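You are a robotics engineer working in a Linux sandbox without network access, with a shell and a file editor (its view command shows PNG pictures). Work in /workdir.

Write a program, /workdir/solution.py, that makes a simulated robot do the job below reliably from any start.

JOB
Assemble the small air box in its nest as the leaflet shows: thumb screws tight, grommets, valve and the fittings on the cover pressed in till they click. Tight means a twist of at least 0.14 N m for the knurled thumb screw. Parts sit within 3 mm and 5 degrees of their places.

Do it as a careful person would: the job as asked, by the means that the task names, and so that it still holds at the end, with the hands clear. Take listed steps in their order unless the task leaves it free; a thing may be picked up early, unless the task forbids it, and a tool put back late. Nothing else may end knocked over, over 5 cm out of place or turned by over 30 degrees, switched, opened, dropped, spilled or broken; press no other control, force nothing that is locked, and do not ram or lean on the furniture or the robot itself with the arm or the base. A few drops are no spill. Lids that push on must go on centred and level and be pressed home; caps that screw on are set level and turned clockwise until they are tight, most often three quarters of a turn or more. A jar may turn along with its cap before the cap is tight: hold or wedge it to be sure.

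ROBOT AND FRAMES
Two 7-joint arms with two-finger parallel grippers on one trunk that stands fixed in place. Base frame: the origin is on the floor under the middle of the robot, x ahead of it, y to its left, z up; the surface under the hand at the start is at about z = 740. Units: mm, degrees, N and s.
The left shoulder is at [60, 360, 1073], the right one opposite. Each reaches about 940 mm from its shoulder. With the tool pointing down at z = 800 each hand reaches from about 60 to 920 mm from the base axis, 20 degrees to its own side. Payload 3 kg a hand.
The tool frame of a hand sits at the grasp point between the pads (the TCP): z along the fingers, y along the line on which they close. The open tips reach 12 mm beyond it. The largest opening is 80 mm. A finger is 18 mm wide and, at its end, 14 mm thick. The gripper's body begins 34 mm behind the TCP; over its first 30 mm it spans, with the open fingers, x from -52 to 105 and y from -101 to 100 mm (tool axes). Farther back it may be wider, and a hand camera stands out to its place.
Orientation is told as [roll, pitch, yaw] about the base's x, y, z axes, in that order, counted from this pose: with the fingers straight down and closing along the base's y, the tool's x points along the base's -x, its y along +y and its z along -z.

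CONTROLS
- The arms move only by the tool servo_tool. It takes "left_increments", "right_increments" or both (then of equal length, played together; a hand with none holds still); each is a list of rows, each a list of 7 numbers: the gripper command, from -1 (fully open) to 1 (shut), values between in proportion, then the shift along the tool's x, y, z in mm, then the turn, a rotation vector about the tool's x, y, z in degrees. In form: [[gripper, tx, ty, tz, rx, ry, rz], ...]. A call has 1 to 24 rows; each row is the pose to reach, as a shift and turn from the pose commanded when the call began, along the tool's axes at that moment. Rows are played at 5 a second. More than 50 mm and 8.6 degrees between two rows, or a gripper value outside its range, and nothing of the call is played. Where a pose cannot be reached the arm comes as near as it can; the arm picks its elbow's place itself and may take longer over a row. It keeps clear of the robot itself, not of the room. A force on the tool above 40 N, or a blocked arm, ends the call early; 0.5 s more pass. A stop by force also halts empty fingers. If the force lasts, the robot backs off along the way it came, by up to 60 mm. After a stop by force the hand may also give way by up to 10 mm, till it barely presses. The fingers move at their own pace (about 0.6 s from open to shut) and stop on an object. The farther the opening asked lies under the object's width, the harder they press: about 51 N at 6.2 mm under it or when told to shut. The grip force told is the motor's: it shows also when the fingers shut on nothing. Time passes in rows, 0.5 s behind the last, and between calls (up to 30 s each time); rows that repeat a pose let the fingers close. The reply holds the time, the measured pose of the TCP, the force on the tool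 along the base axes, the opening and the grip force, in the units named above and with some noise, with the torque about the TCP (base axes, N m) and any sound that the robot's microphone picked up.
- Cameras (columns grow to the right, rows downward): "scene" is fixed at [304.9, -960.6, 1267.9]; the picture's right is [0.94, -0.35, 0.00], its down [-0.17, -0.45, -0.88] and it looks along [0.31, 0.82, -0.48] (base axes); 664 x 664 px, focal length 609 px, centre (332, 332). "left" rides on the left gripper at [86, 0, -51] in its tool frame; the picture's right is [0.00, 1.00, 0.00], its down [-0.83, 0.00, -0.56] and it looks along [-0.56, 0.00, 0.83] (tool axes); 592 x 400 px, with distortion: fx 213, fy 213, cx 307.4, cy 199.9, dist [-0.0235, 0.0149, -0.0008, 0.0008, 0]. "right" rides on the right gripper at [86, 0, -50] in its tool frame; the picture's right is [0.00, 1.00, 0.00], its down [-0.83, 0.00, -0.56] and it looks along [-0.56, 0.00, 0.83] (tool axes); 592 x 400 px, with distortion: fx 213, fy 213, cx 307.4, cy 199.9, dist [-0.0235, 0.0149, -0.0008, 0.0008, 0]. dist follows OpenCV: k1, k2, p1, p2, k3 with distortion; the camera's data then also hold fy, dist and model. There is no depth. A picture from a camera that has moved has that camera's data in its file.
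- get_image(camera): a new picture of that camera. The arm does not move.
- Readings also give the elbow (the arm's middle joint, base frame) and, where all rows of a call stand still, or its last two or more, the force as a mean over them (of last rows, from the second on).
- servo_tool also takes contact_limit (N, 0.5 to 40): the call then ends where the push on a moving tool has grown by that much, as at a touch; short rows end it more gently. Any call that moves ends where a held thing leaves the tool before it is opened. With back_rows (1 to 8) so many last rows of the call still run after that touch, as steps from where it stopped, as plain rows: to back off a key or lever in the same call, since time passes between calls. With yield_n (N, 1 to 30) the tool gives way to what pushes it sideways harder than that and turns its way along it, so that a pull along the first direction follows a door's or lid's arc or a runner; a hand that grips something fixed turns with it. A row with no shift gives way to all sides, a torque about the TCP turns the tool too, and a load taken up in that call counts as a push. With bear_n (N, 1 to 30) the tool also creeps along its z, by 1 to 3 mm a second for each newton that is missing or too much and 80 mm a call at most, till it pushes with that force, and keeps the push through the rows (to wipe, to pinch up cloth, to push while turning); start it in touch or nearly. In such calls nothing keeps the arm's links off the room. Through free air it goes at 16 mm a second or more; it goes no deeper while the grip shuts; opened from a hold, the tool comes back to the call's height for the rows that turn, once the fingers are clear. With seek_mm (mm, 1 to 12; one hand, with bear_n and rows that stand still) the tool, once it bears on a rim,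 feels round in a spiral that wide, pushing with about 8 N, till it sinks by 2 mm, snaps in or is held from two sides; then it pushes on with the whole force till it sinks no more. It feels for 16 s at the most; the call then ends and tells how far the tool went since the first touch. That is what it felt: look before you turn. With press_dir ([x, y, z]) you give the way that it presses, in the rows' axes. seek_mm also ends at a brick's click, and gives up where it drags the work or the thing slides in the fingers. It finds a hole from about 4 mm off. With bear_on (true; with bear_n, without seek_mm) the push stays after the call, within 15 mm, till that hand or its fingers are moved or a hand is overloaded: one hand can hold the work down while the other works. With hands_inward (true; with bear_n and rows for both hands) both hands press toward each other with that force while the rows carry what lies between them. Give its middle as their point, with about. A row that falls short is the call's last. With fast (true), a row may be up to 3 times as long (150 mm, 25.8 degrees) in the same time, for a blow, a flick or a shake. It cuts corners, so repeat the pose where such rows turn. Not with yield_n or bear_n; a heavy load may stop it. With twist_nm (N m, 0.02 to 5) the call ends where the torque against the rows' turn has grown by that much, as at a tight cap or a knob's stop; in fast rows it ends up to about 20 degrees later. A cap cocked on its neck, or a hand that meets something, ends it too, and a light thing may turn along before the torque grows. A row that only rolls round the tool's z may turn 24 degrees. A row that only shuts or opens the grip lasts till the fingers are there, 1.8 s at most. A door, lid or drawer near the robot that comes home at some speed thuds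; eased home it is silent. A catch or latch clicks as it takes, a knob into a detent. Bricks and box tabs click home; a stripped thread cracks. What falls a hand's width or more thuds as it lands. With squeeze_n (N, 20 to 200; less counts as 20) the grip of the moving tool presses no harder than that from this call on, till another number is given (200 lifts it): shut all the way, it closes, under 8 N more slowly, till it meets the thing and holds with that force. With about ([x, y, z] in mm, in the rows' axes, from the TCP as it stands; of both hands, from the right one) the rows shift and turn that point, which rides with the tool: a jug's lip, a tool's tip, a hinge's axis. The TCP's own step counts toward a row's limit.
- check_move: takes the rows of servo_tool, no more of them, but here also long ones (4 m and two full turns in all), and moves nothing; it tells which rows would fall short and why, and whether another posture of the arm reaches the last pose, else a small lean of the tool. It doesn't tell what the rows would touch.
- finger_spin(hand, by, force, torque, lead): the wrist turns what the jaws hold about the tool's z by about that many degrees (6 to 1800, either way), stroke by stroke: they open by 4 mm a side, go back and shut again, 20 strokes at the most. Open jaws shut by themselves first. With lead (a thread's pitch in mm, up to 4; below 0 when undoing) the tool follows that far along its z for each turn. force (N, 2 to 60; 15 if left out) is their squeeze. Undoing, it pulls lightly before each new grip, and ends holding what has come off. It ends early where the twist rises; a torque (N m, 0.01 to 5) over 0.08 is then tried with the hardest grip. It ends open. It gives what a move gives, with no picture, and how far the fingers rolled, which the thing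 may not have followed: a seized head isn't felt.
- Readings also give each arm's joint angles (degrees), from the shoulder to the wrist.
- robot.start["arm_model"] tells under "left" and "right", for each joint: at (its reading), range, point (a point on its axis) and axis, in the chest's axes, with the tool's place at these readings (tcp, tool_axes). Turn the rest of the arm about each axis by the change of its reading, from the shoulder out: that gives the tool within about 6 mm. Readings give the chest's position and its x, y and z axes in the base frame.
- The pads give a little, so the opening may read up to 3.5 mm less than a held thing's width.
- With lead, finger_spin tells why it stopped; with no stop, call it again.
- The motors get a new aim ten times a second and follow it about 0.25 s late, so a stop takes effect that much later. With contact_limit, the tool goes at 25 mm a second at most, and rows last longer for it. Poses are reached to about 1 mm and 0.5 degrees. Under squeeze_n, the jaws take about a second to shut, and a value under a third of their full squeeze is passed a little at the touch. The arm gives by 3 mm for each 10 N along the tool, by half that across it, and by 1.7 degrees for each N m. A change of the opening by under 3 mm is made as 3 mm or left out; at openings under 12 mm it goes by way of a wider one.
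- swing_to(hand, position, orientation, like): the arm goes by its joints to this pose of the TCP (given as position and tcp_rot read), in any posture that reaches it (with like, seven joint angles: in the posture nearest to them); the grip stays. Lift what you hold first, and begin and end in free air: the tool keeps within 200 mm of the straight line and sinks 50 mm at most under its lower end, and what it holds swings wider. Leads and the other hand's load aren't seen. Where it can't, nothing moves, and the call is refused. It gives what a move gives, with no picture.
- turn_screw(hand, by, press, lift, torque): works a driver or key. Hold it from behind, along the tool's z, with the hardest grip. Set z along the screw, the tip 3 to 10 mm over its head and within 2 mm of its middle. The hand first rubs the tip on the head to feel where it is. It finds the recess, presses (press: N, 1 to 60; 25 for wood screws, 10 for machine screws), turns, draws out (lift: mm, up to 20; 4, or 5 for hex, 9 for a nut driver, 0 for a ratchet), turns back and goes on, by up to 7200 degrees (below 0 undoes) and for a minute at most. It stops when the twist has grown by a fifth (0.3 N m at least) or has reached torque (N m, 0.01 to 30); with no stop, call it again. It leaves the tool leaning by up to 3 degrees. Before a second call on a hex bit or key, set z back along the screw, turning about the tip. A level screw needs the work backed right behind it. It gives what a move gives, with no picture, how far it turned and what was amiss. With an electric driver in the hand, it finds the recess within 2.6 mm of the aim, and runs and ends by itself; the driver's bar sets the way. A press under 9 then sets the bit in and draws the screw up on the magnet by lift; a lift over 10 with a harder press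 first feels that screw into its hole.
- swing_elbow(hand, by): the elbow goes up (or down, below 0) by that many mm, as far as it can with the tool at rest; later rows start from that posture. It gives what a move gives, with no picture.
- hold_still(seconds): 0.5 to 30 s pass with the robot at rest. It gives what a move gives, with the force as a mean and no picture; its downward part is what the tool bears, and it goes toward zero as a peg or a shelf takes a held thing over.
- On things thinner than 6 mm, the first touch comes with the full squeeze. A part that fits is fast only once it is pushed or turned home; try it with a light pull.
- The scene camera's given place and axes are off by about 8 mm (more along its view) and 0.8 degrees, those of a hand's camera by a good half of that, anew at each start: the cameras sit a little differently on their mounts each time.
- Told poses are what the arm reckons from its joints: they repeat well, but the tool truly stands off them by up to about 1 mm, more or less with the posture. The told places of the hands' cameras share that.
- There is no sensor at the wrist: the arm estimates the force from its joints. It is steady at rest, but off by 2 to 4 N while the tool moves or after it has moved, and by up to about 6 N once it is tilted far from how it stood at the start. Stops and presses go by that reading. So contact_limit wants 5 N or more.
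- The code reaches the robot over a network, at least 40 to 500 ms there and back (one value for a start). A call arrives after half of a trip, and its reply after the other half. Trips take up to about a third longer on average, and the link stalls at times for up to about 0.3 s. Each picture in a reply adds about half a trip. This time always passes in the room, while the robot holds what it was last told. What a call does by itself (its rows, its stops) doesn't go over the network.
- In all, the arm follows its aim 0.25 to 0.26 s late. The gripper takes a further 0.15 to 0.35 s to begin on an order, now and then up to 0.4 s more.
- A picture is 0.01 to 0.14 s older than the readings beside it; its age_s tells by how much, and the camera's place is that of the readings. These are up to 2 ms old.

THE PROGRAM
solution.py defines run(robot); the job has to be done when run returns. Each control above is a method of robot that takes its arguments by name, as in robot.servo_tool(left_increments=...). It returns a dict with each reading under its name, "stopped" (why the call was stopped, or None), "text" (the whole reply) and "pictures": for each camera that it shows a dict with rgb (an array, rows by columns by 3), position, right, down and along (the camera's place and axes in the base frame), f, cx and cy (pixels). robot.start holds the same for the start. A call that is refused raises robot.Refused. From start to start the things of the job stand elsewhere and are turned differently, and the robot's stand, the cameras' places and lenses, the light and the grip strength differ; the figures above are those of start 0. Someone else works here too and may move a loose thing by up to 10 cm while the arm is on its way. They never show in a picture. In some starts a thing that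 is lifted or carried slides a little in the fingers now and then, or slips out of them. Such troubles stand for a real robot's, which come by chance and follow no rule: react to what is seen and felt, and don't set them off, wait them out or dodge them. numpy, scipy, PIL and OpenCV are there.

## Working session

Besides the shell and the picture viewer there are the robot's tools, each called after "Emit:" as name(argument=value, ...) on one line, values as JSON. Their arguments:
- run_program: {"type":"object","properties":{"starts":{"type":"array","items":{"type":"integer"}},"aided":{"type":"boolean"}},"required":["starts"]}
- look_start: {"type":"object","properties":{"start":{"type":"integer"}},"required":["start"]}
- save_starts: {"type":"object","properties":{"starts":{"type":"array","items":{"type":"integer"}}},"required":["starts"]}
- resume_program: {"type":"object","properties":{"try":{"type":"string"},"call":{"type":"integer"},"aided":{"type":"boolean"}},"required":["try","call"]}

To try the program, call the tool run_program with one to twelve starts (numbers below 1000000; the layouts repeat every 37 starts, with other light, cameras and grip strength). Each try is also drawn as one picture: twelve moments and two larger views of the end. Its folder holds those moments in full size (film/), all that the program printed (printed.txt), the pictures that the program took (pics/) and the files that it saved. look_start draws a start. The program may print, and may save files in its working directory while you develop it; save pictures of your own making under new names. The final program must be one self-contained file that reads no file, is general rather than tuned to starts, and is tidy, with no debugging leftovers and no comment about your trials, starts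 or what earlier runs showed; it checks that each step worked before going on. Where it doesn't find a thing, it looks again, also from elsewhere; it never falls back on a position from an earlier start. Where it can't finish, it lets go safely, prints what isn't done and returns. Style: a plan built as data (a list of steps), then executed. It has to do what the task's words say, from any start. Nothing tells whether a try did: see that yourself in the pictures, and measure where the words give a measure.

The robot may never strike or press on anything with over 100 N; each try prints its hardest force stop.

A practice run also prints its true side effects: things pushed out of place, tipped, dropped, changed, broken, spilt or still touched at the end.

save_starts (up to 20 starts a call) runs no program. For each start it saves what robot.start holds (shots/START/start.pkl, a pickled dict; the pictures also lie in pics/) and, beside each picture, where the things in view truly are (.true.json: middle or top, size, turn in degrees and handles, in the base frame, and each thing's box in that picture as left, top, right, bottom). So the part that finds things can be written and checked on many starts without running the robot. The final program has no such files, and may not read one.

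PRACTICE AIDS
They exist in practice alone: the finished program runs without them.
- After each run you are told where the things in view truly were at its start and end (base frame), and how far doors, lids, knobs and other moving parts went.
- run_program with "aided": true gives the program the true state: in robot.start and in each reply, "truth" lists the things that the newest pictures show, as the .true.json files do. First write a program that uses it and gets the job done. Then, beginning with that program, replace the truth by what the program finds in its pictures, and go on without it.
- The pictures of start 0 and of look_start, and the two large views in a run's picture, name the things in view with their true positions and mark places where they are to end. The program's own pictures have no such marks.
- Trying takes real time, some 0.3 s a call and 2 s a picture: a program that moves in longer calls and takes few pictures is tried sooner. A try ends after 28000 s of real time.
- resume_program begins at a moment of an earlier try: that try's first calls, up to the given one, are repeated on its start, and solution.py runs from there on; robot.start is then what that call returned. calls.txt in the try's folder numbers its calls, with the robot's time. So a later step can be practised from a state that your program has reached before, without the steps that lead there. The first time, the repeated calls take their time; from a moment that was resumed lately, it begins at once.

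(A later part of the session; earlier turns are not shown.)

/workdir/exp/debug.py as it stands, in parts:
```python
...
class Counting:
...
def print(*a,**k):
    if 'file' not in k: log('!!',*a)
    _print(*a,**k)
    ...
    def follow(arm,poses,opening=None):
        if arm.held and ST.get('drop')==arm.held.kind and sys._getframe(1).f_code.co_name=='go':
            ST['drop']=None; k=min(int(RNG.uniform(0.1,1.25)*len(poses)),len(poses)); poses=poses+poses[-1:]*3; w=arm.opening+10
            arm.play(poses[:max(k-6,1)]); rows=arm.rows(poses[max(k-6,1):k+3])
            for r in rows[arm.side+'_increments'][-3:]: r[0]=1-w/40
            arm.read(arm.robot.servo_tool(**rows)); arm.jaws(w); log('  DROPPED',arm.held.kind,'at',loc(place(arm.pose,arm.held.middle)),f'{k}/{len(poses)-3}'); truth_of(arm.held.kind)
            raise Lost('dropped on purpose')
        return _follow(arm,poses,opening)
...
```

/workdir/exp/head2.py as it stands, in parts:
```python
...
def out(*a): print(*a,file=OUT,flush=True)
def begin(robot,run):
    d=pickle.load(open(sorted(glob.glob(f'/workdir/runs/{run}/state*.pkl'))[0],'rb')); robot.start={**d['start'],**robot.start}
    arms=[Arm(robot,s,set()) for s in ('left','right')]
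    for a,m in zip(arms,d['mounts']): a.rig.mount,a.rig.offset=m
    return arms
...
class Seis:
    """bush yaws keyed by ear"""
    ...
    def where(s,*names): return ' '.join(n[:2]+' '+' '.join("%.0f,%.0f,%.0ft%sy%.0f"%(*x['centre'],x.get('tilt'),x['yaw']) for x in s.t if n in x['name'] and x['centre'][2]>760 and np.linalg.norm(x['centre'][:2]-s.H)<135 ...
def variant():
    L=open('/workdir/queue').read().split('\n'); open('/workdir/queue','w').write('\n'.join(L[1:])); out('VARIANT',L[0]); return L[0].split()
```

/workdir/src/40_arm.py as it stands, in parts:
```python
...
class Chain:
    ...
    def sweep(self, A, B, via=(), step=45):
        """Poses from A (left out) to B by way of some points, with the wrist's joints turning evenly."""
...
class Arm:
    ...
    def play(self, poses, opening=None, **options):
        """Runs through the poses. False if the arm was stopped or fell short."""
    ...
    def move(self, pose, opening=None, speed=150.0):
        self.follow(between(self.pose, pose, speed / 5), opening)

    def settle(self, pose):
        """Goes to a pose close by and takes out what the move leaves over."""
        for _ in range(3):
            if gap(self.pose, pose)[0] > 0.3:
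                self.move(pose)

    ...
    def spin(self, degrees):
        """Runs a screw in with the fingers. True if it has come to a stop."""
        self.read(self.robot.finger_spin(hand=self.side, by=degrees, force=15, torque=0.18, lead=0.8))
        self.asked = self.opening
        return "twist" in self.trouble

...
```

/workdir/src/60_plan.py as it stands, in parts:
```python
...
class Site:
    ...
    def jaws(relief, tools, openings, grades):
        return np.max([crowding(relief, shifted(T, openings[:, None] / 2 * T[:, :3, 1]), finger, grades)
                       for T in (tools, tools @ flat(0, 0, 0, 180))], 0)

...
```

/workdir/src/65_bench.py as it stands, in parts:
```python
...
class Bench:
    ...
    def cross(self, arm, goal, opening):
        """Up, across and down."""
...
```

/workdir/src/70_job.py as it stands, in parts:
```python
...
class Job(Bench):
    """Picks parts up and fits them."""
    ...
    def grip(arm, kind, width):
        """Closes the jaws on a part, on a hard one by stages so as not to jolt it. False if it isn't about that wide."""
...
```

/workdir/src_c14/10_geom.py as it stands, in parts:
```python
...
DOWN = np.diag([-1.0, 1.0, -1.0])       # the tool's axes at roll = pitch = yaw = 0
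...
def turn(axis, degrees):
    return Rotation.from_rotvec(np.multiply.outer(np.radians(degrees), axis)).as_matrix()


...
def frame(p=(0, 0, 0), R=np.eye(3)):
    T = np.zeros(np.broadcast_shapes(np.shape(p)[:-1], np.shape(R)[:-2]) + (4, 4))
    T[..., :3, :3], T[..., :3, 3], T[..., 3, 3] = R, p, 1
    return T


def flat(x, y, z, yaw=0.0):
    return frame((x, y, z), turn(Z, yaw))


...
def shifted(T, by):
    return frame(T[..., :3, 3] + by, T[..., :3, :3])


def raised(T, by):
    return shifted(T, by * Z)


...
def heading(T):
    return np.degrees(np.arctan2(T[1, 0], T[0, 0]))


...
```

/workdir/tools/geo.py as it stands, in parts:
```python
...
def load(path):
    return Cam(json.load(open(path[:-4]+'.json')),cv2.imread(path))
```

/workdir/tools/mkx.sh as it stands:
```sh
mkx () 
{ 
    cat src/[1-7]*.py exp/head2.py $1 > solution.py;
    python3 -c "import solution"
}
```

```bash
cd /workdir; for a in "032_start74 1118" "042_start117 1147" "042_start122 1585" "054_start167 1493" "054_start161 2319" "054_start164 2160" "054_start158 853"; do set -- $a; echo "== $1"; awk -v b=$2 '{c=substr($1,2)+0; if(c>=b-5&&c<=b+3) print}' runs/$1/log.txt | grep -av "sighted\|swing" | sed 's/  */ /g' | cut -c1-190 | head -9; done; echo; grep -a " spin " runs/054_start166/log.txt | sed 's/  */ /g' | cut -c1-60
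```

```text
== 032_start74
[1117 2594s] feel -0.4 z840.8 xy[0.4 0.7] 
[1118 2594s] heard pop
[1118 2595s] jaws 0 tz-0.09
[1119 2595s] heard pop
[1119 2595s] stopped: stopped in row 3 (left hand): the torque grew by the amount asked; the commanded pose is now the measured one
[1119 2597s] turn -357 tz-0.06 gf39.4
[1120 2599s] turn 17 tz-0.29 gf38.7
[1121 2600s] jaws 32 tz-0.00
== 042_start117
[1142 1930s] feel -0.1 z843.4 xy[0.2 0.3] 
[1145 1932s] stopped: stopped in row 1 (right hand): the held thing left the tool; the commanded pose is now the measured one
[1146 1934s] grip True w20.5/21.3 gf33.4
[1147 1934s] heard pop
[1147 1934s] stopped: it has come off its thread and is still held
[1147 1968s] spin 410.0 z843.3
[1148 1968s] stopped: the twist at the wrist rose to the torque asked for
[1148 2016s] spin 647.0 z842.3
[1149 2016s] jaws 32 tz-0.04
== 042_start122
[1581 2736s] feel -0.1 z843.4 xy[-0.2 -0. ] 
[1583 2737s] stopped: stopped in row 1 (left hand): the held thing left the tool; the commanded pose is now the measured one
[1584 2740s] grip True w20.5/21.3 gf33.6
[1585 2740s] heard pop
[1585 2740s] stopped: it has come off its thread and is still held
[1585 2798s] spin 859.0 z842.7
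[1586 2798s] stopped: it has come off its thread and is still held
[1586 2801s] spin 2.0 z842.7
[1587 2801s] stopped: it has come off its thread and is still held
== 054_start167
[1490 2719s] stopped: stopped in row 1 (right hand): the held thing left the tool; the commanded pose is now the measured one
[1491 2721s] grip True w20.5/21.3 gf32.4
[1492 2721s] truth grip bu z771y177 z771y29 gr 766 766 766 sc 483,-121,822t0 483,19,819t0 637,-121,819t0 637,19,822t0 co 560,-50,832 ho 560,-51
[1493 2721s] heard pop
[1493 2783s] spin 970.0 z839.6 other [0.8, -0.6, -0.6]
[1494 2783s] truth spin bu z771y100 z771y20 gr 766 766 sc 483,-120,820t0 483,20,819t0 637,-120,819t0 637,20,822t0 co 561,-50,832 ho 560,-50
[1495 2783s] stopped: the twist at the wrist rose to the torque asked for
[1495 2808s] spin 95.0 z839.8 other [0.4, -1.1, -0.3]
[1496 2808s] truth spin bu z771y100 z771y20 gr 766 766 sc 482,-120,819t0 483,20,819t0 636,-120,819t0 637,20,822t0 co 560,-50,832 ho 560,-50
== 054_start161
[2317 4192s] grip True w20.4/21.3 gf34.3
[2318 4192s] truth grip bu z771y59 z771y-29 z771y-28 gr 766 766 766 sc 637,31,824t0 co 561,100,832 ho 
[2319 4192s] heard pop, pop
[2319 4192s] stopped: it has come off its thread and is still held
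[2319 4206s] spin 90.0 z846.3 other [-1.6, 1.0, -0.1]
[2320 4206s] truth spin bu z772y133 z772y-123 z771y-35 gr 767 767 766 sc 637,29,824t0 co 560,99,832 ho 
== 054_start164
[2155 4461s] feel 0.7 z846.2 xy[-0.1 -0. ] 
[2160 4466s] heard pop
[2160 4466s] stopped: stopped in row 1 (right hand): the held thing left the tool; the commanded pose is now the measured one
[2161 4469s] grip True w20.7/21.3 gf40.0
[2162 4469s] truth grip bu z771y144 z771y-11 z772y14 gr 766 766 767 sc 533,30,824t0 533,170,822t0 687,31,822t0 co 610,100,832 ho 610,100
[2163 4522s] spin 900.0 z845.1 other [0.6, 1.1, 2.3]
== 054_start158
[848 1329s] feel -0.2 z845.3 xy[-0.1 -0.5] 
[853 1333s] heard pop
[853 1333s] stopped: stopped in row 1 (right hand): the held thing left the tool; the commanded pose is now the measured one
[854 1336s] grip True w20.6/21.3 gf37.7
[855 1336s] truth grip bu z771y177 z771y76 gr 766 766 sc 637,-20,824t0 co 561,51,832 ho 560,50
[856 1397s] spin 900.0 z842.8 other [0.2, 0.2, -1.5]

[1027 1726s] spin 900.0 z847.4 other [-0.1, -0.9, 1.9]
[1028 1726s] truth spin bu z771y-150 z771y-56 gr 766 766 sc 
[1099 1882s] spin 900.0 z844.5 other [0.5, -1.1, 1.3]
[1100 1882s] truth spin bu z771y20 z771y-56 gr 766 766 766 s
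[1188 2049s] spin 900.0 z844.2 other [0.5, -2.0, 0.7]
[1189 2049s] truth spin bu z771y-149 z771y-56 gr 766 766 766
[1279 2239s] spin 900.0 z844.5 other [2.3, -0.1, 0.4]
[1280 2239s] truth spin bu z771y20 gr 766 sc 483,-121,822t0 
[1301 2328s] spin 1010.0 z844.0 other [1.1, -1.9, 1.6]
[1302 2328s] truth spin bu z771y-150 z771y19 z771y-56 gr 766
[1303 2351s] spin 65.0 z844.3 other [1.5, -1.1, 2.9]
[1304 2351s] truth spin bu z771y-150 z771y19 z771y-56 gr 766
[1331 2445s] spin 1060.0 z842.8 other [2.0, 0.0, 0.5]
[1332 2445s] truth spin bu z771y-150 z771y20 z771y-56 gr 766
[1333 2467s] spin 12.0 z843.2 other [1.7, 0.2, 2.0]
[1334 2467s] truth spin bu z771y-150 z771y20 z771y-56 gr 766
[1363 2561s] spin 970.0 z843.8 other [1.7, -3.1, 1.4]
[1364 2561s] truth spin bu z771y20 z771y-149 z771y-56 gr 766
[1365 2586s] spin 111.0 z843.7 other [1.7, -0.9, 0.4]
[1366 2586s] truth spin bu z771y20 z771y-149 z771y-56 gr 766
[1393 2688s] spin 1102.0 z840.4 other [0.6, -0.3, 1.0]
[1394 2688s] truth spin bu z771y-150 z771y20 gr 766 766 766 
```

```bash
cd /workdir; cat > exp/j5.py <<'E'
def run(robot):
    V=variant(); A,R=begin(robot,'054_start165'); A.asked=0; S=Seis(robot,(560,100)); top=A.pose; rng=np.random.default_rng(int(V[1]))
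    A.move(raised(top,3)); A.jaws(35); out('first',S(),S.where('screw','cover','grommet')); top=shifted(top,(-0.4,0,0))
    for k in range(int(V[2])):
        A.move(raised(top,-5),32); Job.grip(A,'screw',21.3); base=A.pose; g=S()
        A.play([base@flat(0,0,0,-8),base@flat(0,0,0,-16)]+[raised(base@flat(0,0,0,-16),z) for z in (3,6,9,9)]); l=S()
        e=rng.uniform(0,360); off=rng.uniform(float(V[3]),float(V[4]))
        T=shifted(raised(base,6),off*turn(Z,e)@X); A.move(T,speed=15); S(); w=S.where('screw','cover','grommet'); f2=A.force
        A.jaws(35); out(k,f'off{off:.1f} e{e:.0f}','grip',g,'lift',l,f2,w,'\n      REL',S(),S.where('screw','cover','grommet'))
        if not any('bush' in x['name'] and abs(x['centre'][2]-771)<2 for x in S.t): break
E
. tools/mkx.sh; mkx exp/j5.py; printf 'drop 1 14 1.5 2.6\n' > queue
```

```text
(no output)
```

Emit:
resume_program(try="054_start165", call=855, aided=true)

```text
start 165: the program ran to its end; ended at 1486 s after 158 calls; force stops 1, the hardest at 40 N; side effects: none; picture: runs/061_start165/film.png
truly, at the start (base frame, mm): water baffle middle [697.0, -132.0, 753.0], turned 0.0 degrees; support grid middle [775.0, 429.0, 744.0], turned 3.0 degrees; small filter element middle [441.0, 437.0, 758.0], turned 126.0 degrees; small air box cover middle [439.0, -253.0, 769.0], turned -166.0 degrees; brass bush middle [547.0, 276.0, 752.0], turned -63.0 degrees; brass bush middle [867.0, -189.0, 752.0], turned 30.0 degrees; brass bush middle [496.0, -83.0, 752.0], turned 158.0 degrees; flow straightener middle [786.0, -343.0, 753.0], turned 6.0 degrees; mounting grommet middle [672.0, 423.0, 749.0], turned -46.0 degrees; mounting grommet middle [494.0, 273.0, 749.0], turned -73.0 degrees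; mounting grommet middle [823.0, -147.0, 749.0], turned -60.0 degrees; knurled thumb screw middle [657.0, 269.0, 748.0], turned 128.0 degrees; knurled thumb screw middle [748.0, 124.0, 765.0], turned -90.0 degrees; knurled thumb screw middle [748.0, 76.0, 765.0], turned -90.0 degrees; knurled thumb screw middle [658.0, 328.0, 748.0], turned 92.0 degrees; drain valve middle [720.0, 356.0, 749.0], turned 14.0 degrees
truly, at the end (base frame, mm): small air box cover middle [560.0, 100.0, 832.0], turned -90.0 degrees; brass bush middle [525.0, -18.0, 771.0], turned -63.0 degrees; brass bush middle [586.0, -21.0, 770.0], turned 112.0 degrees; brass bush middle [526.0, 218.0, 772.0], turned 177.0 degrees; flow straightener middle [786.0, -343.0, 753.0], turned 6.0 degrees; mounting grommet middle [526.0, 218.0, 767.0], turned -144.0 degrees; mounting grommet middle [551.0, -18.0, 758.0], turned -147.0 degrees; mounting grommet middle [526.0, -18.0, 766.0], turned -31.0 degrees; knurled thumb screw middle [657.0, 269.0, 748.0], turned 128.0 degrees; knurled thumb screw middle [637.0, 30.0, 824.0], turned 85.0 degrees; knurled thumb screw middle [748.0, 76.0, 765.0], turned -90.0 degrees; knurled thumb screw middle [658.0, 328.0, 748.0], turned 92.0 degrees; blanking bung middle [700.0, -332.0, 750.0], turned 153.0 degrees; air temperature sensor middle [736.0, -98.0, 755.0], turned -90.0 degrees; breather elbow middle [597.0, -110.0, 748.0], turned -80.0 degrees; outlet dust cap middle [725.0, -250.0, 767.0], turned -92.0 degrees
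```

```bash
cd /workdir; cat runs/061*/out.txt | sed -E 's/(76[0-9]|77[0-9])t[0-9]+y-?[0-9]+/\1/g' | cut -c1-200
```

```text
VARIANT drop 1 14 1.5 2.6
first [1 0 0] sc 637,29,824t0y148 co 561,99,832t0y-90 gr 527,218,766 594,-19,766 526,-18,766
0 off2.5 e184 grip [0 0 0] lift [30 79 ?] JOLT pop [-1.1 -1.4 -0.6] sc 634,30,829t0y136 co 559,100,832t0y-91 gr 526,218,766 579,-18,780t124y63 526,-18,766 
      REL [0 0 ?] sc 637,29,824t0y136 co 560,100,832t0y-90 gr 526,218,766 579,-18,780t124y63 526,-18,766
1 off2.5 e52 grip [0 0 ?] lift [1 51 ?] JOLT [-0.6 -2.3  0.1] sc 639,32,830t1y121 co 561,100,832t0y-89 gr 525,217,766 580,-18,780t125y64 527,-19,766 
      REL [0 0 ?] sc 637,30,824t0y120 co 560,100,832t0y-90 gr 525,217,766 580,-18,780t125y64 527,-19,766
2 off2.0 e112 grip [0 0 ?] lift [87 68 ?] JOLT [-1.  -1.7 -0.2] sc 637,32,830t1y105 co 560,101,832t0y-90 gr 526,218,766 578,-13,778 526,-18,766 
      REL [119 70 ?] JOLT sc 637,30,824t0y104 co 559,101,832t0y-90 gr 526,218,766 560,-13,761 526,-18,766
3 off2.0 e298 grip [12 6 ?] JOLT lift [1 14 ?] JOLT [-0.7 -0.6  0.3] sc 639,28,830t1y89 co 561,98,832t0y-90 gr 525,217,766 526,-19,766 
      REL [0 0 ?] sc 637,30,824t0y89 co 560,100,832t0y-90 gr 526,217,766 527,-19,766
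4 off1.5 e198 grip [0 0 ?] lift [111 36 ?] JOLT pop [ 0.4 -1.7  0.5] sc 636,29,830t1y74 co 560,99,832t0y-90 gr 527,218,767 526,-19,766 
      REL [0 1 ?] sc 637,29,824t0y74 co 560,99,832t0y-90 gr 527,218,767 526,-19,766
5 off2.1 e271 grip [0 0 ?] lift [1 79 ?] JOLT [ 0.5 -1.9  0. ] sc 638,28,830t1y59 co 561,99,832t0y-90 gr 526,219,767 526,-18,766 
      REL [0 0 ?] sc 637,30,824t0y59 co 560,100,832t0y-90 gr 526,219,767 526,-18,766
6 off2.4 e119 grip [0 0 ?] lift [0 0 ?] [-1.  -1.1 -0.2] sc 636,32,830t0y44 co 558,100,832t0y-89 gr 525,218,767 526,-18,766 
      REL [1 4 ?] JOLT sc 637,30,824t0y78 co 560,99,832t0y-89 gr 526,218,767 526,-18,766
7 off2.0 e109 grip [0 0 ?] lift [0 0 ?] [ 0.7 -1.6  0. ] sc 636,32,830t1y63 co 559,100,832t0y-89 gr 525,218,767 526,-18,766 
      REL [24 2 ?] JOLT sc 637,26,824t10y173 co 562,98,832t0y-90 gr 526,218,767 526,-18,766
8 off1.9 e48 grip [0 0 ?] lift [18 18 ?] JOLT [-0.4 -2.4  0. ] sc 637,30,830t1y161 co 559,100,832t0y-90 gr 527,218,767 525,-18,766 
      REL [0 0 ?] sc 637,30,824t0y161 co 559,100,832t0y-90 gr 527,218,767 526,-18,766
9 off1.8 e73 grip [0 0 ?] lift [0 9 ?] JOLT [-0.8 -1.7 -0.7] sc 638,32,830t1y146 co 560,100,832t0y-89 gr 526,218,767 526,-18,766 
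      REL [1 3 ?] sc 637,30,824t0y149 co 560,100,832t0y-89 gr 526,218,767 526,-18,766
10 off1.8 e270 grip [0 0 ?] lift [1 1 ?] [-0.1 -1.1  0. ] sc 638,28,830t1y134 co 560,98,832t0y-90 gr 526,217,767 526,-19,766 
      REL [5 1 ?] JOLT sc 637,30,824t0y129 co 560,100,832t0y-89 gr 526,218,767 527,-18,766
11 off2.6 e175 grip [0 0 ?] lift [0 1 ?] [ 1.5 -2.7  1. ] sc 635,30,830t1y113 co 558,100,832t0y-90 gr 526,218,767 526,-18,766 
      REL [0 5 ?] JOLT sc 637,30,824t0y112 co 560,99,832t0y-90 gr 526,218,767 526,-18,766
12 off2.3 e346 grip [0 0 ?] lift [5 4 ?] JOLT [-0.3 -1.7  0.7] sc 640,30,830t1y99 co 561,99,832t0y-89 gr 525,218,767 526,-19,766 
      REL [0 0 ?] sc 637,30,824t0y99 co 560,99,832t0y-90 gr 525,218,767 526,-19,766
13 off1.8 e195 grip [0 0 ?] lift [1 0 ?] [-0.6 -2.2 -0.6] sc 636,30,830t1y82 co 560,100,832t0y-90 gr 526,217,767 526,-18,766 
      REL [9 3 ?] JOLT sc 637,30,824t0y85 co 560,100,832t0y-90 gr 526,218,767 526,-18,766
```

```bash
cd /workdir; cat > exp/j6.py <<'E'
def run(robot):
    A,R=begin(robot,'054_start165'); A.asked=0; S=Seis(robot,(560,100)); top=A.pose; P=[]
    c,s=np.cos(np.radians(30)),np.sin(np.radians(30)); z=np.array([0,s,-c]); x=np.array([0,-c,-s])
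    T=frame((560,-52,803),np.c_[x,np.cross(z,x),z])
    def shot(tag): p=robot.get_image(camera='right')['pictures']['right']; P.append((tag,p['rgb'])); pickle.dump(P,open('shots.pkl','wb'))
    A.move(raised(top,3)); A.jaws(35); out('first',S(),S.where('screw','cover','grommet'))
    R.follow(R.chain.sweep(R.pose,shifted(T,(0,-60,70))),80); R.move(T,speed=60); shot('before'); shot('before')
    for k in range(6):
        A.move(raised(top,-5),32); Job.grip(A,'screw',21.3); base=A.pose; g=S(); shot(f'{k} grip')
        A.play([base@flat(0,0,0,-8),base@flat(0,0,0,-16)]); u=S(); shot(f'{k} turned')
        for z in np.arange(1,9): A.move(raised(base@flat(0,0,0,-16),z),speed=10); out('    ',z,A.force,S(),S.where('screw','cover','grommet')); shot(f'{k} up{z}')
        A.move(raised(base,6)); A.jaws(35); out(k,'grip',g,'turn',u,'REL',S(),S.where('screw','cover','grommet')); shot(f'{k} rel')
        if k==1: break
E
. tools/mkx.sh; mkx exp/j6.py
```

```text
(no output)
```

Emit:
resume_program(try="054_start165", call=855, aided=true)

```text
start 165: the program ran to its end; ended at 1400 s after 82 calls; force stops 0; side effects: none; picture: runs/062_start165/film.png
truly, at the start (base frame, mm): water baffle middle [697.0, -132.0, 753.0], turned 0.0 degrees; support grid middle [775.0, 429.0, 744.0], turned 3.0 degrees; small filter element middle [441.0, 437.0, 758.0], turned 126.0 degrees; small air box cover middle [439.0, -253.0, 769.0], turned -166.0 degrees; brass bush middle [547.0, 276.0, 752.0], turned -63.0 degrees; brass bush middle [867.0, -189.0, 752.0], turned 30.0 degrees; brass bush middle [496.0, -83.0, 752.0], turned 158.0 degrees; flow straightener middle [786.0, -343.0, 753.0], turned 6.0 degrees; mounting grommet middle [672.0, 423.0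, 749.0], turned -46.0 degrees; mounting grommet middle [494.0, 273.0, 749.0], turned -73.0 degrees; mounting grommet middle [823.0, -147.0, 749.0], turned -60.0 degrees; knurled thumb screw middle [657.0, 269.0, 748.0], turned 128.0 degrees; knurled thumb screw middle [748.0, 124.0, 765.0], turned -90.0 degrees; knurled thumb screw middle [748.0, 76.0, 765.0], turned -90.0 degrees; knurled thumb screw middle [658.0, 328.0, 748.0], turned 92.0 degrees; drain valve middle [720.0, 356.0, 749.0], turned 14.0 degrees
truly, at the end (base frame, mm): small air box cover middle [560.0, 100.0, 832.0], turned -90.0 degrees; brass bush middle [526.0, -18.0, 771.0], turned -11.0 degrees; brass bush middle [594.0, -18.0, 771.0], turned 53.0 degrees; brass bush middle [525.0, 217.0, 771.0], turned 0.0 degrees; mounting grommet middle [525.0, 217.0, 766.0], turned -137.0 degrees; mounting grommet middle [594.0, -18.0, 766.0], turned 101.0 degrees; mounting grommet middle [526.0, -19.0, 766.0], turned -30.0 degrees; knurled thumb screw middle [657.0, 269.0, 748.0], turned 128.0 degrees; knurled thumb screw middle [637.0, 30.0, 824.0], turned 133.0 degrees; knurled thumb screw middle [748.0, 76.0, 765.0], turned -90.0 degrees; knurled thumb screw middle [658.0, 328.0, 748.0], turned 92.0 degrees; blanking bung middle [700.0, -332.0, 750.0], turned 153.0 degrees; air temperature sensor middle [736.0, -98.0, 755.0], turned -90.0 degrees; breather elbow middle [597.0, -110.0, 748.0], turned -80.0 degrees; outlet dust cap middle [725.0, -250.0, 767.0], turned -92.0 degrees; small air box housing middle [560.0, 99.0, 775.0], turned -90.0 degrees
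```

```bash
cd /workdir; cat runs/062*/out.txt | sed -E 's/(76[0-9]|77[0-9])t[0-9]+y-?[0-9]+/\1/g' | cut -c1-200; python3 -c "
import pickle,cv2,numpy as np
P=pickle.load(open('runs/062_start165/shots.pkl','rb')); print([t for t,_ in P])
f=lambda i:cv2.resize(np.array(P[i][1],'u1')[60:260,160:460,::-1],None,fx=3,fy=3,interpolation=cv2.INTER_CUBIC)
cv2.imwrite('v/b.png',np.vstack([f(0),f(-1)]))"
```

```text
first [1 0 0] sc 637,29,824t0y148 co 561,99,832t0y-90 gr 527,218,766 594,-19,766 526,-18,766
     1 [ 0.5 -1.2 -2.9] [0 1 0] sc 637,30,824t0y151 co 560,99,832t0y-90 gr 526,217,766 595,-18,766 527,-19,766
     2 [ 1.7 -1.6  0.9] [62 70 24] JOLT sc 637,29,827t2y151 co 561,100,832t0y-90 gr 526,218,766 593,-18,766 525,-18,766
     3 [ 1.6 -1.8  0.3] [22 65 26] JOLT sc 638,31,827t2y151 co 561,100,832t0y-90 gr 526,218,766 594,-18,766 526,-18,766
     4 [ 1.2 -2.2 -0.3] [0 37 7] JOLT sc 638,30,828t2y151 co 561,100,832t0y-90 gr 526,218,766 593,-19,766 525,-18,766
     5 [ 1.3 -2.5  0.3] [0 0 0] sc 637,30,828t2y151 co 561,100,832t0y-90 gr 526,218,766 593,-19,766 525,-18,766
     6 [ 1.4 -2.5  0.7] [0 0 0] sc 638,30,830t2y151 co 561,100,832t0y-90 gr 526,218,766 593,-19,766 525,-18,766
     7 [ 0.1 -2.9  0.9] [0 0 0] sc 637,30,830t2y151 co 561,100,832t0y-90 gr 526,218,766 593,-19,766 525,-18,766
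     8 [-1.5 -3.4  0.2] [0 0 0] sc 637,30,832t2y151 co 561,100,832t0y-90 gr 526,218,766 593,-19,766 525,-18,766
0 grip [0 0 0] turn [0 0 1] REL [4 17 17] JOLT sc 637,29,824t0y147 co 560,101,832t0y-91 gr 527,218,766 593,-18,766 525,-18,766
     1 [ 0.9 -1.8  0.7] [0 0 1] sc 637,30,824t0y148 co 560,100,832t0y-90 gr 525,217,766 594,-18,766 526,-19,766
     2 [ 0.5 -2.  -0.1] [19 1 1] JOLT sc 637,30,827t0y148 co 560,100,832t0y-90 gr 525,217,766 594,-18,766 526,-19,766
     3 [ 0.4 -2.3  0. ] [0 0 0] sc 637,30,826t0y148 co 560,100,832t0y-90 gr 525,217,766 594,-18,766 526,-19,766
     4 [ 0.8 -1.9  0.3] [0 0 0] sc 637,30,827t0y148 co 560,100,832t0y-90 gr 525,217,766 594,-18,766 526,-19,766
     5 [-0.4 -0.7 -0.5] [0 0 0] sc 637,30,829t0y147 co 560,100,832t0y-90 gr 525,217,766 594,-18,766 526,-19,766
     6 [-0.5 -1.9 -0.2] [0 0 0] sc 637,30,829t1y148 co 560,100,832t0y-90 gr 525,217,766 594,-18,766 526,-19,766
     7 [-0.1 -1.3 -0.3] [0 0 0] sc 637,30,831t1y148 co 560,100,832t0y-90 gr 525,217,766 594,-18,766 526,-19,766
     8 [ 1.1 -1.9 -0.1] [0 0 0] sc 637,29,832t0y148 co 560,100,832t0y-90 gr 525,217,766 594,-18,766 526,-19,766
1 grip [0 0 0] turn [1 0 1] REL [0 0 0] sc 637,30,824t0y133 co 560,100,832t0y-90 gr 525,217,766 594,-18,766 526,-19,766
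['before', 'before', '0 grip', '0 turned', '0 up1', '0 up2', '0 up3', '0 up4', '0 up5', '0 up6', '0 up7', '0 up8', '0 rel', '1 grip', '1 turned', '1 up1', '1 up2', '1 up3', '1 up4', '1 up5', '1 up6', '1 up7', '1 up8', '1 rel']
```

View /workdir/v/b.png

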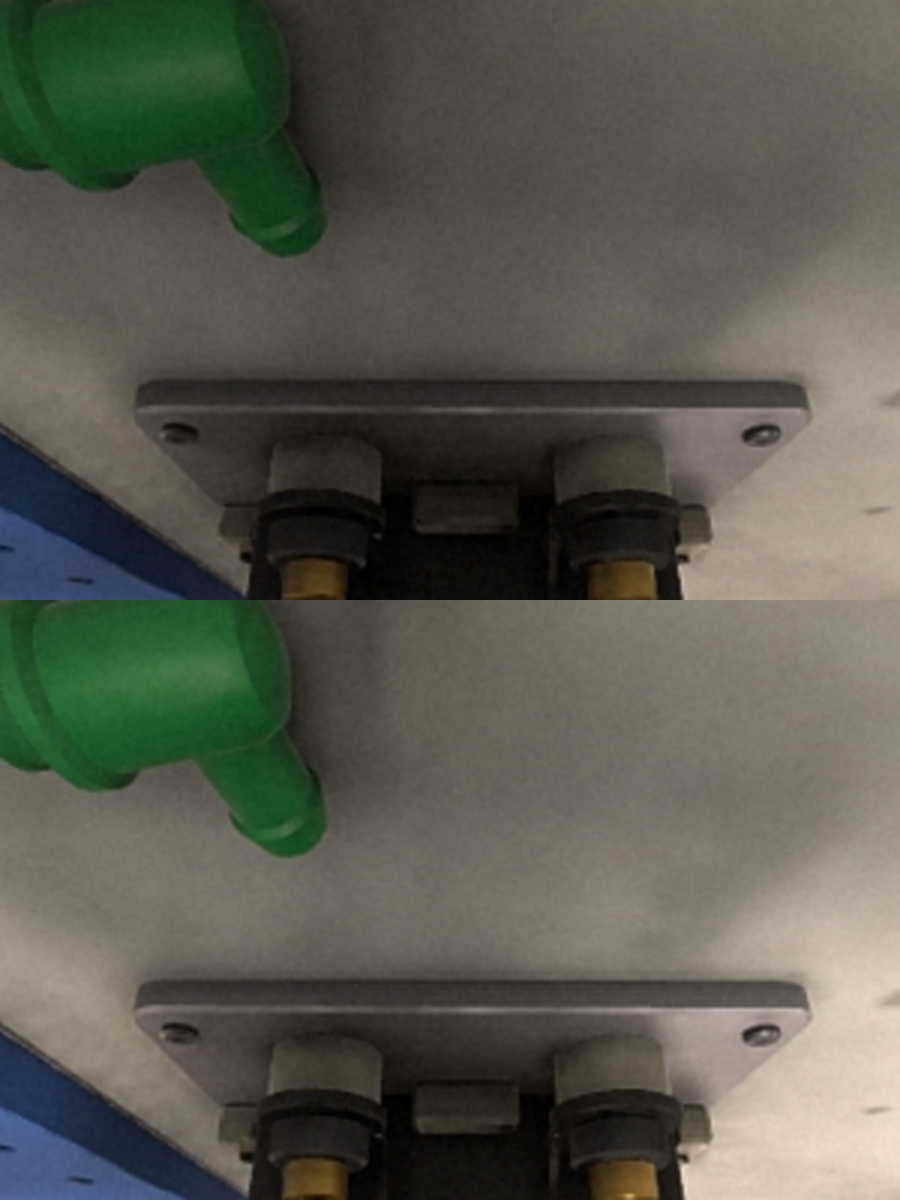

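```bash
cd /workdir; python3 -c "
import pickle,cv2,numpy as np
P=pickle.load(open('runs/062_start165/shots.pkl','rb'))
def f(I):
    a=np.mean([np.array(P[i][1],'f4') for i in I],0)[195:300,230:420][::-1,::-1,::-1]
    a=(a/255)**0.55*255*1.3
    return cv2.resize(np.clip(a,0,255).astype('u1'),None,fx=5,fy=5,interpolation=cv2.INTER_CUBIC)
cv2.imwrite('v/b.png',np.vstack([f([0,1]),f([16,17,18,19,20,21])]))"
```

```text
(no output)
```

View /workdir/v/b.png

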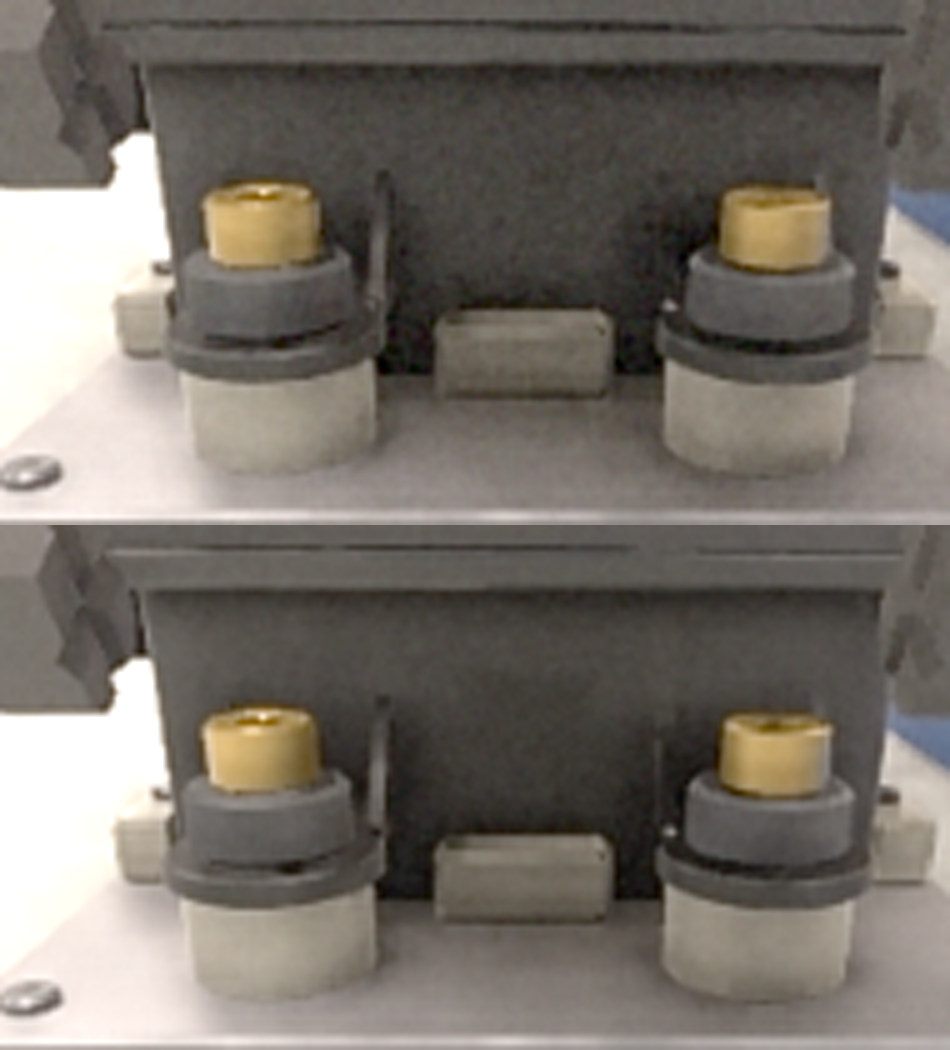

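```bash
cd /workdir
cat > exp/j7.py <<'E'
def run(robot):
    V=variant(); A,R=begin(robot,'054_start165'); A.asked=0; S=Seis(robot,(560,100)); top=A.pose; rng=np.random.default_rng(int(V[1]))
    A.settle(raised(top,float(V[0]))); S(); w=S.where('screw'); dz=(A.pose-top)[:3,3]; A.jaws(35); out(dz,w,'REL',S(),S.where('screw','cover'))
    if S.pop: return
    head=frame((*(top[:2,3]+rng.normal(0,0.6,2)),846),turn(Z,heading(top@frame(R=DOWN)))@DOWN); A.settle(head); A.jaws(32)
    Job.grip(A,'screw',21.3); out('   grip',(A.pose-top)[:3,3],A.force,S(),S.where('screw','cover')); A.spin(110); out('   spin',S(),S.where('screw','cover'))
E
. tools/mkx.sh; mkx exp/j7.py; printf -- '-2 1\n-1.2 2\n-0.5 3\n0.5 4\n1.5 5\n2.2 6\n' > queue
```

```text
(no output)
```

Emit:
resume_program(try="054_start165", call=855, aided=true)

```text
start 165: the program ran to its end; ended at 1378 s after 17 calls; force stops 0; side effects: none; picture: runs/063_start165/film.png
truly, at the start (base frame, mm): water baffle middle [697.0, -132.0, 753.0], turned 0.0 degrees; support grid middle [775.0, 429.0, 744.0], turned 3.0 degrees; small filter element middle [441.0, 437.0, 758.0], turned 126.0 degrees; small air box cover middle [439.0, -253.0, 769.0], turned -166.0 degrees; brass bush middle [547.0, 276.0, 752.0], turned -63.0 degrees; brass bush middle [867.0, -189.0, 752.0], turned 30.0 degrees; brass bush middle [496.0, -83.0, 752.0], turned 158.0 degrees; flow straightener middle [786.0, -343.0, 753.0], turned 6.0 degrees; mounting grommet middle [672.0, 423.0, 749.0], turned -46.0 degrees; mounting grommet middle [494.0, 273.0, 749.0], turned -73.0 degrees; mounting grommet middle [823.0, -147.0, 749.0], turned -60.0 degrees; knurled thumb screw middle [657.0, 269.0,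 748.0], turned 128.0 degrees; knurled thumb screw middle [748.0, 124.0, 765.0], turned -90.0 degrees; knurled thumb screw middle [748.0, 76.0, 765.0], turned -90.0 degrees; knurled thumb screw middle [658.0, 328.0, 748.0], turned 92.0 degrees; drain valve middle [720.0, 356.0, 749.0], turned 14.0 degrees
truly, at the end (base frame, mm): small air box cover middle [560.0, 100.0, 832.0], turned -90.0 degrees; brass bush middle [526.0, -18.0, 771.0], turned -94.0 degrees; brass bush middle [594.0, -17.0, 771.0], turned 91.0 degrees; brass bush middle [525.0, 218.0, 771.0], turned 24.0 degrees; flow straightener middle [786.0, -343.0, 753.0], turned 6.0 degrees; mounting grommet middle [526.0, 218.0, 766.0], turned -137.0 degrees; mounting grommet middle [594.0, -18.0, 766.0], turned 100.0 degrees; mounting grommet middle [526.0, -18.0, 766.0], turned -31.0 degrees; knurled thumb screw middle [657.0, 269.0, 748.0], turned 128.0 degrees; knurled thumb screw middle [637.0, 30.0, 824.0], turned 40.0 degrees; knurled thumb screw middle [748.0, 76.0, 765.0], turned -90.0 degrees; knurled thumb screw middle [658.0, 328.0, 748.0], turned 92.0 degrees; blanking bung middle [700.0, -332.0, 750.0], turned 153.0 degrees; air temperature sensor middle [736.0, -98.0, 755.0], turned -90.0 degrees; breather elbow middle [597.0, -110.0, 748.0], turned -80.0 degrees; outlet dust cap middle [725.0, -250.0, 767.0], turned -92.0 degrees
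```

Emit:
resume_program(try="054_start165", call=855, aided=true)

```text
start 165: the program ran to its end; ended at 1378 s after 17 calls; force stops 0; side effects: none; picture: runs/064_start165/film.png
truly, at the start (base frame, mm): water baffle middle [697.0, -132.0, 753.0], turned 0.0 degrees; support grid middle [775.0, 429.0, 744.0], turned 3.0 degrees; small filter element middle [441.0, 437.0, 758.0], turned 126.0 degrees; small air box cover middle [439.0, -253.0, 769.0], turned -166.0 degrees; brass bush middle [547.0, 276.0, 752.0], turned -63.0 degrees; brass bush middle [867.0, -189.0, 752.0], turned 30.0 degrees; brass bush middle [496.0, -83.0, 752.0], turned 158.0 degrees; flow straightener middle [786.0, -343.0, 753.0], turned 6.0 degrees; mounting grommet middle [672.0, 423.0, 749.0], turned -46.0 degrees; mounting grommet middle [494.0, 273.0, 749.0], turned -73.0 degrees; mounting grommet middle [823.0, -147.0, 749.0], turned -60.0 degrees; knurled thumb screw middle [657.0, 269.0, 748.0], turned 128.0 degrees; knurled thumb screw middle [748.0, 124.0, 765.0], turned -90.0 degrees; knurled thumb screw middle [748.0, 76.0, 765.0], turned -90.0 degrees; knurled thumb screw middle [658.0, 328.0, 748.0], turned 92.0 degrees; drain valve middle [720.0, 356.0, 749.0], turned 14.0 degrees
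truly, at the end (base frame, mm): small air box cover middle [560.0, 100.0, 832.0], turned -90.0 degrees; brass bush middle [526.0, -19.0, 771.0], turned -94.0 degrees; brass bush middle [594.0, -18.0, 771.0], turned 91.0 degrees; brass bush middle [526.0, 217.0, 771.0], turned 23.0 degrees; flow straightener middle [786.0, -343.0, 753.0], turned 6.0 degrees; mounting grommet middle [527.0, 218.0, 766.0], turned -137.0 degrees; mounting grommet middle [594.0, -19.0, 766.0], turned 100.0 degrees; mounting grommet middle [526.0, -18.0, 766.0], turned -31.0 degrees; knurled thumb screw middle [657.0, 269.0, 748.0], turned 128.0 degrees; knurled thumb screw middle [637.0, 29.0, 824.0], turned 39.0 degrees; knurled thumb screw middle [748.0, 76.0, 765.0], turned -90.0 degrees; knurled thumb screw middle [658.0, 328.0, 748.0], turned 92.0 degrees; blanking bung middle [700.0, -332.0, 750.0], turned 153.0 degrees; air temperature sensor middle [736.0, -98.0, 755.0], turned -90.0 degrees; breather elbow middle [597.0, -110.0, 748.0], turned -80.0 degrees; outlet dust cap middle [725.0, -250.0, 767.0], turned -92.0 degrees
```

Emit:
resume_program(try="054_start165", call=855, aided=true)

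```text
start 165: the program ran to its end; ended at 1379 s after 17 calls; force stops 0; side effects: none; picture: runs/065_start165/film.png
truly, at the start (base frame, mm): water baffle middle [697.0, -132.0, 753.0], turned 0.0 degrees; support grid middle [775.0, 429.0, 744.0], turned 3.0 degrees; small filter element middle [441.0, 437.0, 758.0], turned 126.0 degrees; small air box cover middle [439.0, -253.0, 769.0], turned -166.0 degrees; brass bush middle [547.0, 276.0, 752.0], turned -63.0 degrees; brass bush middle [867.0, -189.0, 752.0], turned 30.0 degrees; brass bush middle [496.0, -83.0, 752.0], turned 158.0 degrees; flow straightener middle [786.0, -343.0, 753.0], turned 6.0 degrees; mounting grommet middle [672.0, 423.0, 749.0], turned -46.0 degrees; mounting grommet middle [494.0, 273.0, 749.0], turned -73.0 degrees; mounting grommet middle [823.0, -147.0, 749.0], turned -60.0 degrees; knurled thumb screw middle [657.0, 269.0, 748.0], turned 128.0 degrees; knurled thumb screw middle [748.0, 124.0, 765.0], turned -90.0 degrees; knurled thumb screw middle [748.0, 76.0, 765.0], turned -90.0 degrees; knurled thumb screw middle [658.0, 328.0, 748.0], turned 92.0 degrees; drain valve middle [720.0, 356.0, 749.0], turned 14.0 degrees
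truly, at the end (base frame, mm): small air box cover middle [560.0, 100.0, 832.0], turned -90.0 degrees; brass bush middle [527.0, -18.0, 771.0], turned -94.0 degrees; brass bush middle [595.0, -18.0, 771.0], turned 91.0 degrees; brass bush middle [526.0, 218.0, 771.0], turned 24.0 degrees; flow straightener middle [786.0, -343.0, 753.0], turned 6.0 degrees; mounting grommet middle [526.0, 218.0, 766.0], turned -137.0 degrees; mounting grommet middle [595.0, -18.0, 766.0], turned 100.0 degrees; mounting grommet middle [527.0, -18.0, 766.0], turned -30.0 degrees; knurled thumb screw middle [657.0, 269.0, 748.0], turned 128.0 degrees; knurled thumb screw middle [637.0, 30.0, 824.0], turned 39.0 degrees; knurled thumb screw middle [748.0, 76.0, 765.0], turned -90.0 degrees; knurled thumb screw middle [658.0, 328.0, 748.0], turned 92.0 degrees; blanking bung middle [700.0, -332.0, 750.0], turned 153.0 degrees; air temperature sensor middle [736.0, -98.0, 755.0], turned -90.0 degrees; breather elbow middle [597.0, -110.0, 748.0], turned -80.0 degrees; outlet dust cap middle [725.0, -250.0, 767.0], turned -92.0 degrees
```

Emit:
resume_program(try="054_start165", call=855, aided=true)

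```text
start 165: the program ran to its end; ended at 1377 s after 16 calls; force stops 0; side effects: none; picture: runs/066_start165/film.png
truly, at the start (base frame, mm): water baffle middle [697.0, -132.0, 753.0], turned 0.0 degrees; support grid middle [775.0, 429.0, 744.0], turned 3.0 degrees; small filter element middle [441.0, 437.0, 758.0], turned 126.0 degrees; small air box cover middle [439.0, -253.0, 769.0], turned -166.0 degrees; brass bush middle [547.0, 276.0, 752.0], turned -63.0 degrees; brass bush middle [867.0, -189.0, 752.0], turned 30.0 degrees; brass bush middle [496.0, -83.0, 752.0], turned 158.0 degrees; flow straightener middle [786.0, -343.0, 753.0], turned 6.0 degrees; mounting grommet middle [672.0, 423.0, 749.0], turned -46.0 degrees; mounting grommet middle [494.0, 273.0, 749.0], turned -73.0 degrees; mounting grommet middle [823.0, -147.0, 749.0], turned -60.0 degrees; knurled thumb screw middle [657.0, 269.0, 748.0], turned 128.0 degrees; knurled thumb screw middle [748.0, 124.0, 765.0], turned -90.0 degrees; knurled thumb screw middle [748.0, 76.0, 765.0], turned -90.0 degrees; knurled thumb screw middle [658.0, 328.0, 748.0], turned 92.0 degrees; drain valve middle [720.0, 356.0, 749.0], turned 14.0 degrees
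truly, at the end (base frame, mm): small air box cover middle [560.0, 100.0, 832.0], turned -90.0 degrees; brass bush middle [525.0, -18.0, 771.0], turned -94.0 degrees; brass bush middle [593.0, -17.0, 771.0], turned 91.0 degrees; brass bush middle [525.0, 218.0, 771.0], turned 24.0 degrees; flow straightener middle [786.0, -343.0, 753.0], turned 6.0 degrees; mounting grommet middle [526.0, 218.0, 766.0], turned -137.0 degrees; mounting grommet middle [593.0, -18.0, 766.0], turned 100.0 degrees; mounting grommet middle [525.0, -18.0, 766.0], turned -31.0 degrees; knurled thumb screw middle [657.0, 269.0, 748.0], turned 128.0 degrees; knurled thumb screw middle [637.0, 30.0, 824.0], turned 40.0 degrees; knurled thumb screw middle [748.0, 76.0, 765.0], turned -90.0 degrees; knurled thumb screw middle [658.0, 328.0, 748.0], turned 92.0 degrees; blanking bung middle [700.0, -332.0, 750.0], turned 153.0 degrees; air temperature sensor middle [736.0, -98.0, 755.0], turned -90.0 degrees; breather elbow middle [597.0, -110.0, 748.0], turned -80.0 degrees; outlet dust cap middle [725.0, -250.0, 767.0], turned -92.0 degrees
```

Emit:
resume_program(try="054_start165", call=855, aided=true)

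```text
start 165: the program ran to its end; ended at 1378 s after 17 calls; force stops 0; side effects: none; picture: runs/067_start165/film.png
truly, at the start (base frame, mm): water baffle middle [697.0, -132.0, 753.0], turned 0.0 degrees; support grid middle [775.0, 429.0, 744.0], turned 3.0 degrees; small filter element middle [441.0, 437.0, 758.0], turned 126.0 degrees; small air box cover middle [439.0, -253.0, 769.0], turned -166.0 degrees; brass bush middle [547.0, 276.0, 752.0], turned -63.0 degrees; brass bush middle [867.0, -189.0, 752.0], turned 30.0 degrees; brass bush middle [496.0, -83.0, 752.0], turned 158.0 degrees; flow straightener middle [786.0, -343.0, 753.0], turned 6.0 degrees; mounting grommet middle [672.0, 423.0, 749.0], turned -46.0 degrees; mounting grommet middle [494.0, 273.0, 749.0], turned -73.0 degrees; mounting grommet middle [823.0, -147.0, 749.0], turned -60.0 degrees; knurled thumb screw middle [657.0, 269.0, 748.0], turned 128.0 degrees; knurled thumb screw middle [748.0, 124.0, 765.0], turned -90.0 degrees; knurled thumb screw middle [748.0, 76.0, 765.0], turned -90.0 degrees; knurled thumb screw middle [658.0, 328.0, 748.0], turned 92.0 degrees; drain valve middle [720.0, 356.0, 749.0], turned 14.0 degrees
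truly, at the end (base frame, mm): small air box cover middle [560.0, 100.0, 832.0], turned -90.0 degrees; brass bush middle [526.0, -19.0, 771.0], turned -94.0 degrees; brass bush middle [594.0, -18.0, 771.0], turned 91.0 degrees; brass bush middle [526.0, 218.0, 771.0], turned 24.0 degrees; flow straightener middle [786.0, -343.0, 753.0], turned 6.0 degrees; mounting grommet middle [526.0, 218.0, 766.0], turned -137.0 degrees; mounting grommet middle [594.0, -18.0, 766.0], turned 100.0 degrees; mounting grommet middle [526.0, -18.0, 766.0], turned -31.0 degrees; knurled thumb screw middle [657.0, 269.0, 748.0], turned 128.0 degrees; knurled thumb screw middle [637.0, 30.0, 824.0], turned 41.0 degrees; knurled thumb screw middle [748.0, 76.0, 765.0], turned -90.0 degrees; knurled thumb screw middle [658.0, 328.0, 748.0], turned 92.0 degrees; blanking bung middle [700.0, -332.0, 750.0], turned 153.0 degrees; air temperature sensor middle [736.0, -98.0, 755.0], turned -90.0 degrees; breather elbow middle [597.0, -110.0, 748.0], turned -80.0 degrees; outlet dust cap middle [725.0, -250.0, 767.0], turned -92.0 degrees
```

Emit:
resume_program(try="054_start165", call=855, aided=true)

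```text
start 165: the program ran to its end; ended at 1366 s after 17 calls; force stops 0; side effects: ab grommet on the floor; ab grommet on the floor; ab bush is still touched; ab screw is still touched; picture: runs/068_start165/film.png
truly, at the start (base frame, mm): water baffle middle [697.0, -132.0, 753.0], turned 0.0 degrees; support grid middle [775.0, 429.0, 744.0], turned 3.0 degrees; small filter element middle [441.0, 437.0, 758.0], turned 126.0 degrees; small air box cover middle [439.0, -253.0, 769.0], turned -166.0 degrees; brass bush middle [547.0, 276.0, 752.0], turned -63.0 degrees; brass bush middle [867.0, -189.0, 752.0], turned 30.0 degrees; brass bush middle [496.0, -83.0, 752.0], turned 158.0 degrees; flow straightener middle [786.0, -343.0, 753.0], turned 6.0 degrees; mounting grommet middle [672.0, 423.0, 749.0], turned -46.0 degrees; mounting grommet middle [494.0, 273.0, 749.0], turned -73.0 degrees; mounting grommet middle [823.0, -147.0, 749.0], turned -60.0 degrees; knurled thumb screw middle [657.0, 269.0, 748.0], turned 128.0 degrees; knurled thumb screw middle [748.0, 124.0, 765.0], turned -90.0 degrees; knurled thumb screw middle [748.0, 76.0, 765.0], turned -90.0 degrees; knurled thumb screw middle [658.0, 328.0, 748.0], turned 92.0 degrees; drain valve middle [720.0, 356.0, 749.0], turned 14.0 degrees
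truly, at the end (base frame, mm): small air box cover middle [560.0, 101.0, 832.0], turned -91.0 degrees; brass bush middle [523.0, -15.0, 775.0], turned 163.0 degrees; brass bush middle [104.0, 29.0, 146.0], turned -96.0 degrees; brass bush middle [526.0, 213.0, 771.0], turned 19.0 degrees; flow straightener middle [786.0, -343.0, 753.0], turned 6.0 degrees; mounting grommet middle [527.0, 220.0, 766.0], turned -133.0 degrees; mounting grommet middle [323.0, -245.0, 10.0], turned -144.0 degrees; mounting grommet middle [524.0, -17.0, 772.0], turned -57.0 degrees; knurled thumb screw middle [657.0, 269.0, 748.0], turned 128.0 degrees; knurled thumb screw middle [637.0, 30.0, 824.0], turned 151.0 degrees; knurled thumb screw middle [748.0, 76.0, 765.0], turned -90.0 degrees; knurled thumb screw middle [658.0, 328.0, 748.0], turned 92.0 degrees; blanking bung middle [700.0, -332.0, 750.0], turned 153.0 degrees; air temperature sensor middle [736.0, -98.0, 755.0], turned -90.0 degrees; breather elbow middle [597.0, -110.0, 748.0], turned -80.0 degrees; outlet dust cap middle [725.0, -250.0, 767.0], turned -92.0 degrees
```

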